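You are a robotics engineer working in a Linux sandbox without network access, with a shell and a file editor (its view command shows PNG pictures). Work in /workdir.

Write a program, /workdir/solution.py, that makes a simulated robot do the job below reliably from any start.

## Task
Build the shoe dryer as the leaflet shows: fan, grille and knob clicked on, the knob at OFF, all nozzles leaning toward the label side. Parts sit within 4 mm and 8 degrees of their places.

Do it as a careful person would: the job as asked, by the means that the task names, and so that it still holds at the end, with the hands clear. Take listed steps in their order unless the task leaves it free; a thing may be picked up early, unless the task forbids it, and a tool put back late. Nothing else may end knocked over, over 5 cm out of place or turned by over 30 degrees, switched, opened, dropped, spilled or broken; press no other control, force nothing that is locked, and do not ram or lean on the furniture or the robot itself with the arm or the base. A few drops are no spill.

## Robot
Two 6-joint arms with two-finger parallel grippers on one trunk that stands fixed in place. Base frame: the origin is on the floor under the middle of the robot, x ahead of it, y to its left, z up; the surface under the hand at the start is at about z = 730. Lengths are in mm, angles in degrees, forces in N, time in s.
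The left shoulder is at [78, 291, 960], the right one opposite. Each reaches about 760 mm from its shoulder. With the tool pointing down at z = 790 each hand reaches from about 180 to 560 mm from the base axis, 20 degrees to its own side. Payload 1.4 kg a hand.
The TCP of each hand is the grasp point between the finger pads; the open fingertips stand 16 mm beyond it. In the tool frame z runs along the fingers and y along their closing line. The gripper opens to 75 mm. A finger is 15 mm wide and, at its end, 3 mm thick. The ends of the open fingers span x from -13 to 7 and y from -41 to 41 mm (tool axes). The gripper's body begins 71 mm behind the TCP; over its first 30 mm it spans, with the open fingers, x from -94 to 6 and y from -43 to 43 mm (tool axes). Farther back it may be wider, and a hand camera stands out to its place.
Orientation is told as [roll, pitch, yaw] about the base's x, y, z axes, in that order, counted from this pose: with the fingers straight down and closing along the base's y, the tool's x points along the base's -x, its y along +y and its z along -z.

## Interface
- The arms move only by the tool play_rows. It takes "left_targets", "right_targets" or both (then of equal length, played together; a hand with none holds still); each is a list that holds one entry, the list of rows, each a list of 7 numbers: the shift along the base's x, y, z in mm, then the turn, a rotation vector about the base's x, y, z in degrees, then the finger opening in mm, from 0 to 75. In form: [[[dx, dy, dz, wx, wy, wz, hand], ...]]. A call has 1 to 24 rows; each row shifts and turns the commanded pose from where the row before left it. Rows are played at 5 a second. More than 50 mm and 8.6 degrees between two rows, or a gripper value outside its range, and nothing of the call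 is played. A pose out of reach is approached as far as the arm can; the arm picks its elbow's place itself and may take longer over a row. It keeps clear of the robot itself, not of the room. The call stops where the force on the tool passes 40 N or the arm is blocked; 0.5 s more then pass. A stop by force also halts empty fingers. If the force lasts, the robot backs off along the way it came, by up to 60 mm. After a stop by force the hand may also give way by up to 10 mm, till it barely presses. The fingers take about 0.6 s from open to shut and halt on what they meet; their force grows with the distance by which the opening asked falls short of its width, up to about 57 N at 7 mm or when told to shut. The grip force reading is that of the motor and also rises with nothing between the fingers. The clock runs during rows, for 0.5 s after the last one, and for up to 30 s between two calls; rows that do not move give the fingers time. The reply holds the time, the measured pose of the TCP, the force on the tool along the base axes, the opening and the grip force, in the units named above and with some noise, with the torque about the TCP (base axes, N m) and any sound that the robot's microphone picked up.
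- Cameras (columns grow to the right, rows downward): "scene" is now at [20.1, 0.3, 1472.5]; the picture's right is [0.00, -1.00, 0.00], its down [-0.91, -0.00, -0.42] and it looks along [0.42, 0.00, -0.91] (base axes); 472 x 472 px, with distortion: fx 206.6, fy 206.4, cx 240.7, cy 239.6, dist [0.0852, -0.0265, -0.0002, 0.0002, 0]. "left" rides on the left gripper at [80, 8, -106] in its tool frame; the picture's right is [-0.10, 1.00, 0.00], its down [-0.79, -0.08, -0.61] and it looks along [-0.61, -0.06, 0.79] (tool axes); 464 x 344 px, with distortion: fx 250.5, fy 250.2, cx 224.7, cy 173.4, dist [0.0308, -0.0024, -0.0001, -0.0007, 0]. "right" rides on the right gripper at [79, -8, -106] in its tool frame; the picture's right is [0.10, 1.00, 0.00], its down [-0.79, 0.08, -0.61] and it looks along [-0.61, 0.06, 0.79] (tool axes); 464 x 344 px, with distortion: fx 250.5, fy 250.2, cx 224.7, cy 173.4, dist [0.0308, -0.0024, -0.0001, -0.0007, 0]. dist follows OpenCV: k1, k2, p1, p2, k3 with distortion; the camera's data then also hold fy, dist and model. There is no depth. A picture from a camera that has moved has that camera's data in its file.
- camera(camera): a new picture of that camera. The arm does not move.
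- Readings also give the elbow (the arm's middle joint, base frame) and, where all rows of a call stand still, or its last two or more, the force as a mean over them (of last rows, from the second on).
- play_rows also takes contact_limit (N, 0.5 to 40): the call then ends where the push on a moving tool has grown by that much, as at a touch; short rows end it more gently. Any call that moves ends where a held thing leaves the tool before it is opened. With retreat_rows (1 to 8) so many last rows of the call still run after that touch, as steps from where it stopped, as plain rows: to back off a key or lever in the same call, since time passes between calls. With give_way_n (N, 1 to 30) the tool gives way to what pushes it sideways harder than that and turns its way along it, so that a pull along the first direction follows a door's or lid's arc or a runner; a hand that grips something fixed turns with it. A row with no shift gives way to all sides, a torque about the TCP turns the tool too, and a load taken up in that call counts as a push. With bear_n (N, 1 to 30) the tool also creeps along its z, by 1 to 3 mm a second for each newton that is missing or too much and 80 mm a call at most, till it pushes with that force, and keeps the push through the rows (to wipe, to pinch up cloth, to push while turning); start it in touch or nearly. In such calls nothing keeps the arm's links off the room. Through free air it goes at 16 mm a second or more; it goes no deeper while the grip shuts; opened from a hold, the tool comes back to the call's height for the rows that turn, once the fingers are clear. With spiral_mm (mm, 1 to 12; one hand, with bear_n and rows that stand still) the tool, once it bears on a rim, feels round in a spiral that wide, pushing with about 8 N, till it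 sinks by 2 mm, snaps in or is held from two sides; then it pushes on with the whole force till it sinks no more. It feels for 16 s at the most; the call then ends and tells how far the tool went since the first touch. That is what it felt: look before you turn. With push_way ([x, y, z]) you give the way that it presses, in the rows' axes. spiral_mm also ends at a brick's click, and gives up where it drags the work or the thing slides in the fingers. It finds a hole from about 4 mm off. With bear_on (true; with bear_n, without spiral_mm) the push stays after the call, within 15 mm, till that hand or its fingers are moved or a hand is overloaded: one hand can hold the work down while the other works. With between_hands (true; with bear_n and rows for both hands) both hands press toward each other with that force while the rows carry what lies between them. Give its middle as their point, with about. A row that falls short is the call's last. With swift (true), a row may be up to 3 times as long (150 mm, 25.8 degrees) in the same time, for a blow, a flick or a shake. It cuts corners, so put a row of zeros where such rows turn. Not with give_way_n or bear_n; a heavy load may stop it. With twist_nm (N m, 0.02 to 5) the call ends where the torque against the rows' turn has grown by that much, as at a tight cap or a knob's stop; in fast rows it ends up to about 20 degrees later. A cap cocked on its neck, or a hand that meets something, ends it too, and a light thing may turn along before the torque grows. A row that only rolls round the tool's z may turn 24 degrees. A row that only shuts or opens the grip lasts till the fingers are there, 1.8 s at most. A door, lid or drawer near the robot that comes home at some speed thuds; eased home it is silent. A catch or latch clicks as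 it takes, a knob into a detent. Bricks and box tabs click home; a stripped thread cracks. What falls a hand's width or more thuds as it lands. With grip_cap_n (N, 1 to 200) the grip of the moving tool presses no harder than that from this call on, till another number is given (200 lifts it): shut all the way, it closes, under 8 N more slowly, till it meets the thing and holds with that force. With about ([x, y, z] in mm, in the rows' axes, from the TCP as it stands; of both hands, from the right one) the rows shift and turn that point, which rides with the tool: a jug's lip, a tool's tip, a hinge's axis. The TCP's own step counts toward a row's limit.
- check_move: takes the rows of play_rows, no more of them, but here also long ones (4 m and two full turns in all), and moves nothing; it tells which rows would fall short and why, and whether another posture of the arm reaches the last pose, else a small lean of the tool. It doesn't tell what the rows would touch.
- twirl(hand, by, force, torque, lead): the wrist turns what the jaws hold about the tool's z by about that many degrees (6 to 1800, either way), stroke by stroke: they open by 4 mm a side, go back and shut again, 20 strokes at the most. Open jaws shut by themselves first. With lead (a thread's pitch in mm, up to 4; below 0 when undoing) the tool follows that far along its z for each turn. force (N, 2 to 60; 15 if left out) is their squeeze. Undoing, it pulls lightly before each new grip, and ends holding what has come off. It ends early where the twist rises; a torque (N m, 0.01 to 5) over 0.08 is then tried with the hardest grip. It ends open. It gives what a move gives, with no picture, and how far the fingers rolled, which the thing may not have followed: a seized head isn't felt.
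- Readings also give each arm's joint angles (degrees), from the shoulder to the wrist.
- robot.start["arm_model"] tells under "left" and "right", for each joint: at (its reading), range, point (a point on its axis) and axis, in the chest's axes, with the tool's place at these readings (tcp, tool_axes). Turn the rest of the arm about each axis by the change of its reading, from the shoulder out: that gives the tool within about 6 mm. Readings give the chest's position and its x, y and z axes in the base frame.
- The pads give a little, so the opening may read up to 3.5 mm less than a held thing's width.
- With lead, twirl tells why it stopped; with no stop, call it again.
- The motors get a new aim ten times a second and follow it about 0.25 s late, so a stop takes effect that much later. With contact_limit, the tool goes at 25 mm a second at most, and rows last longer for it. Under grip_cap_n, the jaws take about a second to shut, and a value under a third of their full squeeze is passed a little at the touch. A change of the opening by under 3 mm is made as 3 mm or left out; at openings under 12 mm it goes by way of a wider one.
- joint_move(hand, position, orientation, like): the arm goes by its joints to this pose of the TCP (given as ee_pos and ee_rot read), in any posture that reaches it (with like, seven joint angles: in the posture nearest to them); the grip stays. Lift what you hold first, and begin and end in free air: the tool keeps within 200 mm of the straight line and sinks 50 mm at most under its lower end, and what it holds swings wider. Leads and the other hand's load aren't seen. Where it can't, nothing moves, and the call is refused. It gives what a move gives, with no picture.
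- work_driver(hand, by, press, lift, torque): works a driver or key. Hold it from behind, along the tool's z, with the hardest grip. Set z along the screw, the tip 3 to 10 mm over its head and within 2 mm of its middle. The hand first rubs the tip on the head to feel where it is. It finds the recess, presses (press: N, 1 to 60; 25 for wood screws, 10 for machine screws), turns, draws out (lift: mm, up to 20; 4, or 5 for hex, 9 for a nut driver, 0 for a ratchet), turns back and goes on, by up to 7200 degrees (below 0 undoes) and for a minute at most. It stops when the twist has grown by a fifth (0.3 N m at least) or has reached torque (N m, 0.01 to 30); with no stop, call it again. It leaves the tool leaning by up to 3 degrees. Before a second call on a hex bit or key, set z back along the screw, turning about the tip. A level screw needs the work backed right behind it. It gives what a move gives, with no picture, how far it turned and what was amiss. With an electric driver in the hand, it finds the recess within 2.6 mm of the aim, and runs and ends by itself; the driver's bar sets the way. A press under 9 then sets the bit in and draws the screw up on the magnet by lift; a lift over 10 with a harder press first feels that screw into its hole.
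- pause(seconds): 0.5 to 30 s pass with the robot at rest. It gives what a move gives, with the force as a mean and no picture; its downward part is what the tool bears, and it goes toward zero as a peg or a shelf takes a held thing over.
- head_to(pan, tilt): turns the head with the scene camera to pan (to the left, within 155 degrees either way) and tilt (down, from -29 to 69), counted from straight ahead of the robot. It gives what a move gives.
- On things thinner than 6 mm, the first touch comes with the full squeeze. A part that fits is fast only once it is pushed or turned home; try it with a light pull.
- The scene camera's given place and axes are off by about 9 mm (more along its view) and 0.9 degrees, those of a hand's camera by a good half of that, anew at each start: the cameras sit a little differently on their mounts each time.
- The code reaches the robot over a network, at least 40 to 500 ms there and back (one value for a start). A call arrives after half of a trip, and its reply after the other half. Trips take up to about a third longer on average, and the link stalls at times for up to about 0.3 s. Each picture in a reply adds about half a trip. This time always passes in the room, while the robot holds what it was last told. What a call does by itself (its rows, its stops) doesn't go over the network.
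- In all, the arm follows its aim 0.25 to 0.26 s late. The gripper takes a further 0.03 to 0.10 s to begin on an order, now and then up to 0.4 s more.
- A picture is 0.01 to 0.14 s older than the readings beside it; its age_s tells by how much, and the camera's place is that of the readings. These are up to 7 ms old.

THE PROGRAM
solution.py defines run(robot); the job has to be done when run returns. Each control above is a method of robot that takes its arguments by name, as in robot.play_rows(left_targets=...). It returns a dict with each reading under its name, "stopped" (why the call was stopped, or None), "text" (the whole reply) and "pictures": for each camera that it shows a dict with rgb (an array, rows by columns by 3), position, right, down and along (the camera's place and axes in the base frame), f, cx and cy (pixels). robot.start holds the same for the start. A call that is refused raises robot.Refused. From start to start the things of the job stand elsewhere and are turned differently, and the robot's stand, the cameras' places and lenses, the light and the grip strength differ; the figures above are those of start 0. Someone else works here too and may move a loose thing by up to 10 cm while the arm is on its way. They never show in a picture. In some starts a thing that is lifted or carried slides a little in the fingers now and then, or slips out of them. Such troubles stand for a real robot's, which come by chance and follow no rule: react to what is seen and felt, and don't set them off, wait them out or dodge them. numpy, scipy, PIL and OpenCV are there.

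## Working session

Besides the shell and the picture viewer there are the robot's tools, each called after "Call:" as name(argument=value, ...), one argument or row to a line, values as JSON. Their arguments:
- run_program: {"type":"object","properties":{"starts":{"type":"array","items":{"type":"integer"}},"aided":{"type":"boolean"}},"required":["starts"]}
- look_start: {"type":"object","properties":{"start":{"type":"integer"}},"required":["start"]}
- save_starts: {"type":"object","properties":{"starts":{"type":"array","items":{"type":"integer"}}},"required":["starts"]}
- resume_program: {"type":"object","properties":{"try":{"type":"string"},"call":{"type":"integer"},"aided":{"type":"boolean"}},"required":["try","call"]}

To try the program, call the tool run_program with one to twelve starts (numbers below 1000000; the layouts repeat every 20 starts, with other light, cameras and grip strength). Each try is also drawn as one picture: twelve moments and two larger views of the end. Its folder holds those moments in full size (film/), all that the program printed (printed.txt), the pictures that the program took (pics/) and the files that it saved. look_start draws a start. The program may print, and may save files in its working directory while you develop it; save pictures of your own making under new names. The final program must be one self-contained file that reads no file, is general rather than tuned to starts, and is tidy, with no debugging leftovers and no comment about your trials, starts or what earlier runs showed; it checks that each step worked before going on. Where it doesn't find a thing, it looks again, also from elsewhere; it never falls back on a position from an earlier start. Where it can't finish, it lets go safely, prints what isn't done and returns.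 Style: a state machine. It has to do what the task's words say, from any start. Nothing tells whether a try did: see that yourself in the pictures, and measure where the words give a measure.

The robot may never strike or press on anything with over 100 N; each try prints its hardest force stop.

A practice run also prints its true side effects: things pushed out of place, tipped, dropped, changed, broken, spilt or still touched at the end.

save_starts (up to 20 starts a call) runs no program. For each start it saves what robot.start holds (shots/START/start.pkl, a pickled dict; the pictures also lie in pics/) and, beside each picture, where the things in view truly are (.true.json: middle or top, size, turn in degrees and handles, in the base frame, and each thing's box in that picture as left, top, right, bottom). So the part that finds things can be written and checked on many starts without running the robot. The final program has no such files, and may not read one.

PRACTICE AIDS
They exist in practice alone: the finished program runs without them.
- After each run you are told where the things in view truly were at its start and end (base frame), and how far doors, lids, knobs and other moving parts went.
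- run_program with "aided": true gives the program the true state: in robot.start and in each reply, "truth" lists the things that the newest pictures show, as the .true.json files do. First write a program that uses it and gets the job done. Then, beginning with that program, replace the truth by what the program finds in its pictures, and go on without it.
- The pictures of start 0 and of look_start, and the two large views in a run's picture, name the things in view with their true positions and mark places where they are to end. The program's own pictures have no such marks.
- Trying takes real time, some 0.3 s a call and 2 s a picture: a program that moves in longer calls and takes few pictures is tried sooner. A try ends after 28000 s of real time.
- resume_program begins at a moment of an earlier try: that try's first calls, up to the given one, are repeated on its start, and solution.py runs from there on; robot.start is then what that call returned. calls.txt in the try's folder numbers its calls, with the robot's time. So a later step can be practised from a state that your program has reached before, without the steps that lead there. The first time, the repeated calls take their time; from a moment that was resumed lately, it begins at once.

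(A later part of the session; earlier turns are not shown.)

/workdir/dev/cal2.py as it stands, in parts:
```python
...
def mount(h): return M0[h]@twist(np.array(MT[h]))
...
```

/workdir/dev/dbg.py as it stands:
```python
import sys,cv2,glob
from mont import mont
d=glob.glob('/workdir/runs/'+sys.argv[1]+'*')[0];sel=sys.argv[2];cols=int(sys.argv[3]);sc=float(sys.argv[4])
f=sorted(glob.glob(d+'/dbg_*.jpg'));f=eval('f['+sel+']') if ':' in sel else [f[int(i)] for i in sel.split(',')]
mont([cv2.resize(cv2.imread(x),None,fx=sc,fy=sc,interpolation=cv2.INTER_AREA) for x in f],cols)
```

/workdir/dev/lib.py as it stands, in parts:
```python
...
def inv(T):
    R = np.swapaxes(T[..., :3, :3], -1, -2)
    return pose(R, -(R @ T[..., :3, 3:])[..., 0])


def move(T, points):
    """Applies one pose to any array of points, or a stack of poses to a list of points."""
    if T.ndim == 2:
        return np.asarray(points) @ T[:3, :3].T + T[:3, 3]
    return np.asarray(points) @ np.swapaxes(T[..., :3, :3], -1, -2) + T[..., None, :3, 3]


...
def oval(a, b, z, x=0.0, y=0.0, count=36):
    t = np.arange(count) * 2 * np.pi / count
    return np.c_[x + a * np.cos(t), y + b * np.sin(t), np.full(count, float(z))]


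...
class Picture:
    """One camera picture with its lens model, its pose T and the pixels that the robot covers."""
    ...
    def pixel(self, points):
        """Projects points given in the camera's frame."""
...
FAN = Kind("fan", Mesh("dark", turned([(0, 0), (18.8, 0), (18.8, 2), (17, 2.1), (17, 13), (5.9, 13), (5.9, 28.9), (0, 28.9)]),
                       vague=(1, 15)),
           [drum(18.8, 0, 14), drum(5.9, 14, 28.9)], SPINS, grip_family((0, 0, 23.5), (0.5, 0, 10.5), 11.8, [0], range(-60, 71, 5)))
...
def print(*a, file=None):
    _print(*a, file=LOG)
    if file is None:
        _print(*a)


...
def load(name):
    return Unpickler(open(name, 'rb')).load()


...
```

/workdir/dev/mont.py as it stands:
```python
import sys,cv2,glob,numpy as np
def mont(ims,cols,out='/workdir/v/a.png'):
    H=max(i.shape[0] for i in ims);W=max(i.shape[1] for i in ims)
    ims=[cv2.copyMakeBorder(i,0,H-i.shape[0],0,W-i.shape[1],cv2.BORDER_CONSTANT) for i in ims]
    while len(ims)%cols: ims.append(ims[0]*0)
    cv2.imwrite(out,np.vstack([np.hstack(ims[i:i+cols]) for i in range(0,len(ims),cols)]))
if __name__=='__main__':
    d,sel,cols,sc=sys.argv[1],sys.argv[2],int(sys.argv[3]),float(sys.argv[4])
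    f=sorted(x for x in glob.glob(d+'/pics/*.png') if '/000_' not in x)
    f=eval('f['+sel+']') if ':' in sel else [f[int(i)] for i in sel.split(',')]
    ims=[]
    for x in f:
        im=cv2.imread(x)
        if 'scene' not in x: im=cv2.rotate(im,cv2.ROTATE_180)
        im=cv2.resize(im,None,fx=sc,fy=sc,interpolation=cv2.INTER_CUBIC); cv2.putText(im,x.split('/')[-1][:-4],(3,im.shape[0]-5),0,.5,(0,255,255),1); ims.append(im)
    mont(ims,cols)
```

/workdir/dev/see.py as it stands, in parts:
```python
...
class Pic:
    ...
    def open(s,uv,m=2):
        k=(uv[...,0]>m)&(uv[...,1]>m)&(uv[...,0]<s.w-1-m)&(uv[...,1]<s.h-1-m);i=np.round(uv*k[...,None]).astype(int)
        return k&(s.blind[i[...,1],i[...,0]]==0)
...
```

Call:
resume_program(
  try="031_start11",
  call=141,
)

```text
start 11: the program ran to its end; ended at 1121 s after 381 calls; force stops 0; side effects: none; picture: runs/033_start11/film.png
truly, at the start (base frame, mm): white dryer base middle [485.0, -80.0, 775.0], turned -90.0 degrees; blue air filter middle [290.0, -41.0, 747.0], turned 175.0 degrees; short air tube middle [511.0, 158.0, 777.0], turned 15.0 degrees; small orange nozzle middle [444.0, 215.0, 771.0], turned -12.0 degrees; short air tube middle [606.0, -441.0, 767.0], turned 87.0 degrees; small orange nozzle middle [465.0, -299.0, 751.0], turned 66.0 degrees; long air tube middle [588.0, 167.0, 805.0], turned -92.0 degrees; large orange nozzle middle [409.0, 340.0, 770.0], turned 29.0 degrees; long air tube middle [487.0, -489.0, 805.0], turned -13.0 degrees; large orange nozzle middle [482.0, -375.0, 754.0], turned 98.0 degrees; black fan rotor middle [273.0, 87.0, 754.0], turned -137.0 degrees; grey fan grille middle [330.0, -132.0, 749.0], turned -90.0 degrees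; black timer knob middle [330.0, -207.0, 748.0], turned -140.0 degrees; brown work board middle [430.0, -80.0, 744.0], turned -90.0 degrees
truly, at the end (base frame, mm): white dryer base middle [485.0, -80.0, 775.0], turned -90.0 degrees; blue air filter middle [290.0, -41.0, 747.0], turned 175.0 degrees; short air tube middle [511.0, 158.0, 777.0], turned 15.0 degrees; small orange nozzle middle [444.0, 215.0, 771.0], turned -12.0 degrees; short air tube middle [606.0, -441.0, 767.0], turned 87.0 degrees; small orange nozzle middle [465.0, -299.0, 751.0], turned 66.0 degrees; long air tube middle [588.0, 167.0, 805.0], turned -92.0 degrees; large orange nozzle middle [409.0, 340.0, 770.0], turned 29.0 degrees; long air tube middle [487.0, -489.0, 805.0], turned -13.0 degrees; large orange nozzle middle [482.0, -375.0, 754.0], turned 98.0 degrees; black fan rotor middle [443.0, -44.0, 801.0], turned -123.0 degrees; grey fan grille middle [330.0, -132.0, 749.0], turned -90.0 degrees; black timer knob middle [330.0, -207.0, 748.0], turned -140.0 degrees
   fan 1.3 [('right', [279.0, 90.0, 741.0], 20), ('right', [452.0, -47.0, 770.0], 20)]
PICK: the hand met something
   fan 1.3 [('left', [279.0, 90.0, 740.0], 20), ('left', [452.0, -47.0, 770.0], 20)]
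INSERT: the hand met something
INSERT: the fan has slipped out
Not done: a fan is not fitted.
Not done: a filter is not fitted.
Not done: a knob is not fitted.
Not done: a grille is not fitted.
Not done: a long tube is not fitted.
Not done: a long tube is not fitted.
Not done: a short tube is not fitted.
Not done: a short tube is not fitted.
Not done: a small nozzle is not fitted.
Not done: a small nozzle is not fitted.
Not done: a large nozzle is not fitted.
Not done: a large nozzle is not fitted.
```

```bash
cd /workdir; head -120 runs/033_start11/log.txt | cut -c1-200; python3 dev/dbg.py 033 : 3 0.5
```

```text
141 CHOOSE 319.5
   fan 1.3 [('right', [279.0, 90.0, 741.0], 20), ('right', [452.0, -47.0, 770.0], 20)]
142 PICK 319.5
    refit fan True 38 0.78 [ 0.2  0.2 -0.8  0.3 -0.3 -0.1]
    shot 000 fan
      creep 6.5 [-1.4  1.4  0.1] [ 0.5 -0.5  0.3] 0.8 [-0.1 -1.9  0.8]
      creep 1.3 [1.7 0.5 0.5] [ 0.6 -0.6  0.1] 0.5 [-0.2 -0.5  0.9]
      creep 0.0 [-0.4 -1.9 -0.7] [-0.2 -0.   0.2] -0.9 [ 0.8  0.8 -1. ]
      creep 0.0 [0.8 1.2 0.5] [ 0.  -0.2  0.2] -0.9 [-0.1  0.  -0.6]
      creep 0.0 [1.  1.1 0.5] [ 0.  -0.2  0.2] -0.1 [ 0.7 -1.2  0.2]
      creep 33.1 [-0.1 -0.5 -0.2] [-0.1 -0.1  0.2] 0.9 [-1.4 -0.9  0. ]
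      creep 26.0 [-0.3 -0.2 -0.1] [ 0.  -0.2  0.2] 0.7 [-1.6 -1.7  0.6]
      creep 17.8 [0.5 0.5 0.3] [ 0.  -0.2  0.2] 1.3 [-1.5 -1.6  1. ]
      creep 10.4 [-0.2 -0.  -0.1] [-0.1 -0.1  0.2] 1.8 [-1.4 -2.3  1.1]
      creep 2.9 [-0.4 -0.6 -0.3] [ 0.  -0.   0.2] 4.3 [-1.3 -2.2  2.6]
      creep 2.6 [-0.4 -1.  -0.4] [ 0.  -0.1  0.1] 6.7 [-1.3 -3.   3.3]
      creep 2.4 [-0.3 -0.9 -0.3] [ 0.  -0.1  0.1] 8.8 [-1.6 -3.7  6. ]
      creep 2.1 [-0.4 -0.8 -0.3] [ 0.  -0.1  0.1] 11.0 [-0.5 -1.7  5.5]
      creep 2.1 [-0.6 -0.6 -0.3] [ 0.  -0.   0.2] 12.9 [-1.8 -1.7  6.6]
      creep 1.9 [-0.3 -0.8 -0.3] [ 0.  -0.1  0.1] 14.5 [-1.9 -2.1  7.2]
      creep 38.0 [-0.2 -0.3 -0.1] [0. 0. 0.] 4.8 [ 0.4  1.8 -0.7]
      creep 32.8 [2.3 4.  1.7] [ 0.5 -0.3 -0.1] 3.7 [ 2.5  3.3 -1.2]
      creep 21.7 [0.7 2.  0.8] [ 0.7 -0.2 -0. ] 4.5 [ 0.3  1.1 -0.6]
      creep 12.5 [-0.2  0.3  0. ] [ 0.5 -0.3 -0.1] 4.7 [ 0.7  0.1 -0.3]
      creep 2.7 [-1.2 -1.4 -0.7] [ 0.4 -0.2 -0.1] 4.0 [ 2.2  1.5 -0.6]
PICK: the hand met something
168 RECOVER 362.7
168 CHOOSE 362.7
   fan 1.3 [('left', [279.0, 90.0, 740.0], 20), ('left', [452.0, -47.0, 770.0], 20)]
171 PICK 368.9
    refit fan True 45 0.88 [-0.6 -1.  -0.2 -0.2  0.3 -0.4]
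    shot 001 fan
      creep 5.1 [-0.8 -1.6  0.4] [-0.4  0.3 -0. ] 1.0 [0.  0.6 0.6]
      creep 1.0 [0.9 0.3 0. ] [-0.3  0.3  0.4] 0.3 [-1.   0.1  0.1]
      creep 33.3 [ 1.  -0.6  0.4] [-0.5  0.1  0.3] -0.6 [-0.8  1.6  0.6]
      creep 24.7 [ 1.6 -1.3  0.7] [-0.7 -0.1  0.4] -0.3 [-2.2  0.7 -0.3]
      creep 17.0 [-1.5  1.1 -0.6] [0.1 0.2 0. ] 0.9 [ 0.1 -0.1  1.4]
      creep 10.2 [-2.   0.9 -0.6] [0.3 0.5 0.1] 0.9 [0.3 0.5 0.8]
      creep 2.2 [-0.5 -0.3  0. ] [ 0.3  0.3 -0.1] 2.6 [-1.2  1.8  3.9]
      creep 1.7 [-0.2  0.1 -0. ] [ 0.2  0.4 -0.1] 4.0 [-0.8  2.6  5.9]
      creep 1.4 [ 0.1 -0.1  0. ] [ 0.2  0.4 -0. ] 5.2 [-1.3  2.8  8.3]
      creep 1.2 [-0.  -0.1  0. ] [ 0.1  0.4 -0. ] 6.3 [-2.6  3.8 10. ]
      creep 1.1 [-0.1  0.1 -0. ] [-0.1  0.3 -0.1] 7.2 [-3.8  4.3 11.1]
      creep 1.0 [-0.1  0.  -0. ] [-0.1  0.3 -0.1] 8.2 [-4.2  4.3 12.4]
      creep 0.9 [-0.2  0.1 -0.1] [-0.1  0.3 -0.1] 9.0 [-3.7  4.6 13.4]
      creep 0.8 [-0.1  0.1 -0.1] [-0.1  0.3 -0.1] 9.7 [-3.5  4.8 13.4]
    refit fan True 51 0.74 [-0.3 -0.7 -0.  -0.2 -0.1  0. ]
    shot 002 fan
    width 10.7 11.8 [-2.7  3.1 -1.   0.4  0.6 -0.2]
      creep 25.0 [0. 0. 0.] [0. 0. 0.] 6.7 [-1.2  2.3  3.3]
      creep 24.7 [-0.1  0.   0. ] [ 0.  -0.  -0.1] 12.9 [ 0.9 -0.1 -0.5]
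      creep 23.9 [ 2.3 -1.7  0. ] [-0.5 -0.4 -0.1] 12.7 [ 0.7  1.3 -1.2]
      creep 16.7 [ 1.6 -0.1  0. ] [-0.6 -0.7  0. ] 12.3 [ 1.  -0.9 -0.6]
      creep 9.3 [-0.5  2.   0. ] [0.3 0.1 0.1] 11.7 [ 1.1 -1.6 -1.2]
      creep 1.7 [ 0.2 -0.5  0. ] [0.3 0.1 0. ] 12.4 [ 0.4 -0.9 -1.3]
    hold 34 0.83 [-0.  -0.7  0.6  1.  -1.1 -0.7]
198 CARRY 408.9
198 INSERT 408.9
    hold 35 0.75 [ 0.4  0.3 -0.2 -0.4  0.6  0.2]
    base [(True, 'base', 268, 0.84, 3.83, 2.67)]
    shot 003 hover
      creep 4.0 [ 1.7 -1.2  0. ] [-0.6 -0.3 -0. ] -2.8 [-2.4  2.2 -0.5]
      creep 0.0 [ 0.3 -0.2  0. ] [-0.9 -0.6 -0. ] -8.2 [ 2.1 -2.5  0.2]
      creep 6.4 [-1.   0.1  0. ] [-0.4 -0.1 -0.1] 1.4 [ 1.8 -2.1  0.3]
      creep 1.4 [-0.4 -0.8  0. ] [-0.3  0.  -0.2] 1.8 [ 0.7 -0.3 -0.6]
    hold 41 0.63 [10.9  1.   0.9 -1.5 11.8  0.9]
    base [(True, 'base', 243, 0.83, 0.51, 1.72)]
    shot 004 hover
      creep 0.0 [ 6.2 -8.3  0. ] [-9.8 -7.2  0. ] -0.5 [ 5.2 -5.4 -0.1]
      creep 0.0 [1.1 2.5 0. ] [-0.1 -0.2  0.2] -0.9 [ 1.7 -1.  -0.6]
      creep 0.0 [-0.4 -1.5  0. ] [-0.  -0.2 -0.3] 0.2 [0.5 0.5 0.6]
      creep 0.0 [ 0.1 -0.9  0. ] [-0.  -0.2 -0.2] 0.3 [-0.6 -0.3 -1.1]
    hold 51 0.51 [ 7.9  0.8 -2.  -0.1  7.5  1.3]
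    base [(True, 'base', 237, 0.85, 0.36, 3.18)]
    shot 005 hover
      creep 0.0 [ 5.4 -6.2  0. ] [-5.9 -5.  -0. ] -0.1 [ 5.3 -4.4  0.7]
      creep 0.0 [-0.4  1.1  0. ] [-0.1  0.   0.1] -0.4 [ 2.2 -1.9  0.2]
    hold 55 0.41 [10.3  0.7 -8.7  0.7 18.3  1.4]
    base [(True, 'base', 240, 0.73, 2.95, 3.19)]
    shot 006 hover
      creep 0.0 [10.1 -9.2  0. ] [-13.4 -12.5   0. ] -0.0 [ 1.1 -2.8 -0.5]
      creep 0.0 [-1.2 -0.2  0. ] [-0.2  0.   0. ] 0.0 [ 1.3 -2.2 -0.2]
      creep 0.0 [-1.2 -0.3  0. ] [-0.2  0.   0. ] -0.2 [ 1.4 -0.6 -0.8]
      creep 18.1 [ 0.2 -0.1  0. ] [-0.2  0.1  0.1] 7.7 [ 0.   0.3 -0.2]
      creep 19.9 [-1.6  1.9  0. ] [0.3 0.7 0.2] 5.6 [ 0.4 -0.9  1. ]
      creep 11.8 [0.8 0.6 0. ] [ 0.1 -0.1  0.1] 6.5 [-0.2 -1.   0.6]
      creep 6.6 [ 0.3 -0.5  0. ] [ 0.1 -0.2  0.1] 8.8 [-1.8  1.7  3.5]
      creep 2.9 [-0.5 -0.3  0. ] [ 0.3 -0.   0. ] 11.7 [-1.8  1.9  3.9]
      creep 2.9 [-0.7  0.6  0. ] [0.4 0.1 0.1] 14.5 [-3.7  3.4  5.8]
INSERT: the hand met something
224 RECOVER 449.1
    hold 46 0.55 [-3.3  0.4 -6.9  0.7  7.1  0.6]
225 CARRY 449.1
225 INSERT 449.1
    hold 51 0.24 [ 0.3  0.   1.  -0.  -1.3  0.1]
    shot 007 not held
INSERT: the fan has slipped out
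229 RECOVER 456.2
229 FIND 456.2
  targets [[453, -46, 811], [445, 30, 812], [445, -190, 812]]
    fan [0.35] [452. -48. 815.]
256 FIND 518.3
  targets [[445, 30, 812], [445, -190, 812], [512, -479, 751], [517, 321, 751], [514, -299, 751], [652, -480, 751], [654, -300, 751], [657, 320, 751]]
    fan [0.43, 0.11, 0.12, 0.07, 0.08] [453. -45. 815.]
306 FIND 631.8
  targets [[425, 570, 742], [445, 30, 812], [347, 322, 751], [517, 321, 751], [654, -300, 751], [656, 140, 751], [514, -299, 751], [343, -478, 751]]
    fan [0.41, 0.36, 0.25, 0.39] [450. -45. 815.]
362 CHOOSE 751.9
363 FIND 751.9
  targets [[425, 570, 742], [445, 30, 812]]
    fan [0.27, 0.34, 0.47, 0.52, 0.29, 0.5, 0.32, 0.22, 0.42] [448. -42. 820.]
385 FIND 806.9
  targets [[450, 570, 742], [445, 30, 812], [347, 322, 751], [653, -480, 751], [343, -478, 751], [344, -298, 751], [513, -479, 751], [657, 320, 751]]
    fan [0.36, 0.17, 0.41] [455. 586. 749.]
464 FIND 984.4
  targets [[450, 570, 742], [445, 30, 812], [346, 142, 751], [517, 321, 751], [656, 140, 751], [653, -480, 751], [516, 141, 751], [657, 320, 751]]
    fan [0.19, 0.29, 0.27, 0.31, 0.23] [449. -44. 819.]
521 CHOOSE 1114.4
522 FINISH 1114.4
Not done: a fan is not fitted.
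```

View /workdir/v/a.png

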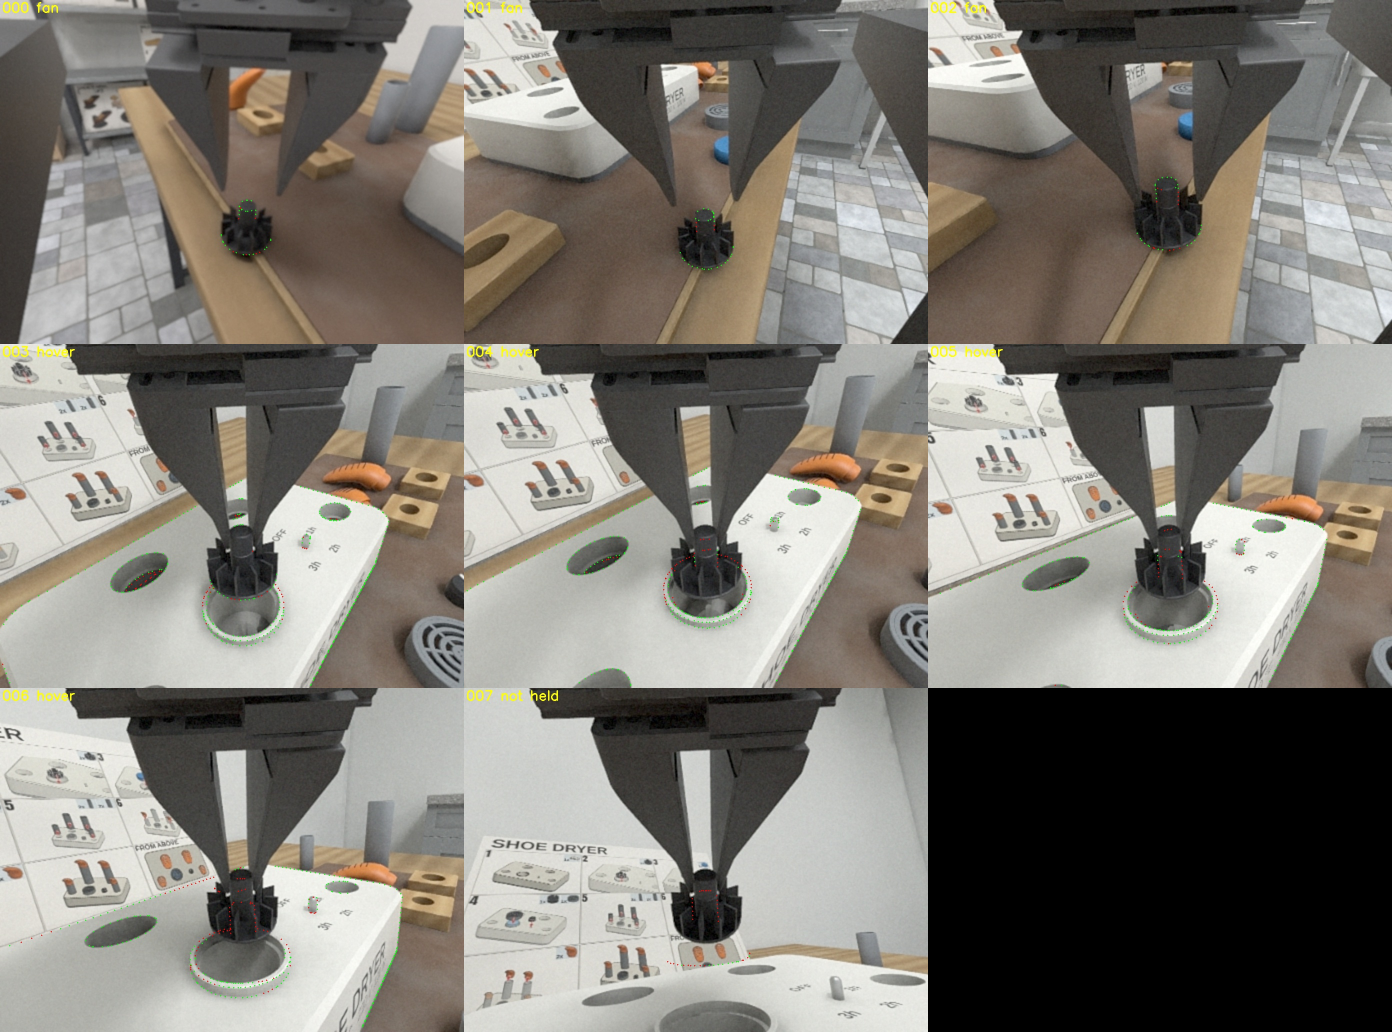

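```bash
cd /workdir; ls runs/033_start11/pics | head -30; cat > dev/t42.py <<'E'
from t36 import *
from mont import mont
import lib,json,glob
job=lib.load('/workdir/runs/033_start11/state198.pkl')
arm=job.arms['left'];H=arm.held.T;print(H, arm.held.width)
fs=sorted(glob.glob('/workdir/runs/033_start11/pics/*left.png'))[:9]
ims=[]
for f in fs[2:9:2]+fs[8:9]:
    d=json.load(open(f[:-4]+'.json'));print(f,d.keys() if not ims else '')
    d['rgb']=cv2.imread(f)[...,::-1];d=dict(d,**d.get('camera',{})) if isinstance(d.get('camera'),dict) else d
    p=Picture('left',d);T=inv(job.rig.mount['left'])@H
    sc=8;im=cv2.resize((255*(p.raw[...,::-1]/255.)**.5).astype(np.uint8),None,fx=sc,fy=sc,interpolation=cv2.INTER_CUBIC)
    for r,z,c in ((18.8,0,(0,255,0)),(17,13,(0,0,255)),(17,17,(255,255,0)),(5.9,28.9,(0,255,0))):
        for u in (p.pixel(move(T,oval(r,r,z,count=60)))+.5)*sc-.5: cv2.circle(im,tuple(np.round(u).astype(int)),1,c,-1)
    u,v=(p.pixel(move(T,FAN.centre))*sc).astype(int);ims.append(cv2.rotate(im[v-330:v+330,u-330:u+330],cv2.ROTATE_180))
mont(ims[:4],2)
E
cd dev; python3 t42.py
```

```text
176_scene.json
176_scene.png
177_scene.json
177_scene.png
181_right.json
181_right.png
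208_scene.json
208_scene.png
212_left.json
212_left.png
228_left.json
228_left.png
236_left.json
236_left.png
240_left.json
240_left.png
245_left.json
245_left.png
250_left.json
250_left.png
253_left.json
253_left.png
265_left.json
265_left.png
268_left.json
268_left.png
273_scene.json
273_scene.png
279_left.json
279_left.png
[[-0.94  0.   -0.33 12.61]
 [-0.    1.    0.03 -0.83]
 [ 0.33  0.03 -0.94 32.76]
 [ 0.    0.    0.    1.  ]] 10.7
/workdir/runs/033_start11/pics/236_left.png dict_keys(['position', 'right', 'down', 'along', 'f', 'cx', 'cy', 'fy', 'dist', 'model', 'age_s'])
/workdir/runs/033_start11/pics/245_left.png 
/workdir/runs/033_start11/pics/253_left.png 
/workdir/runs/033_start11/pics/268_left.png 
/workdir/runs/033_start11/pics/268_left.png 
```

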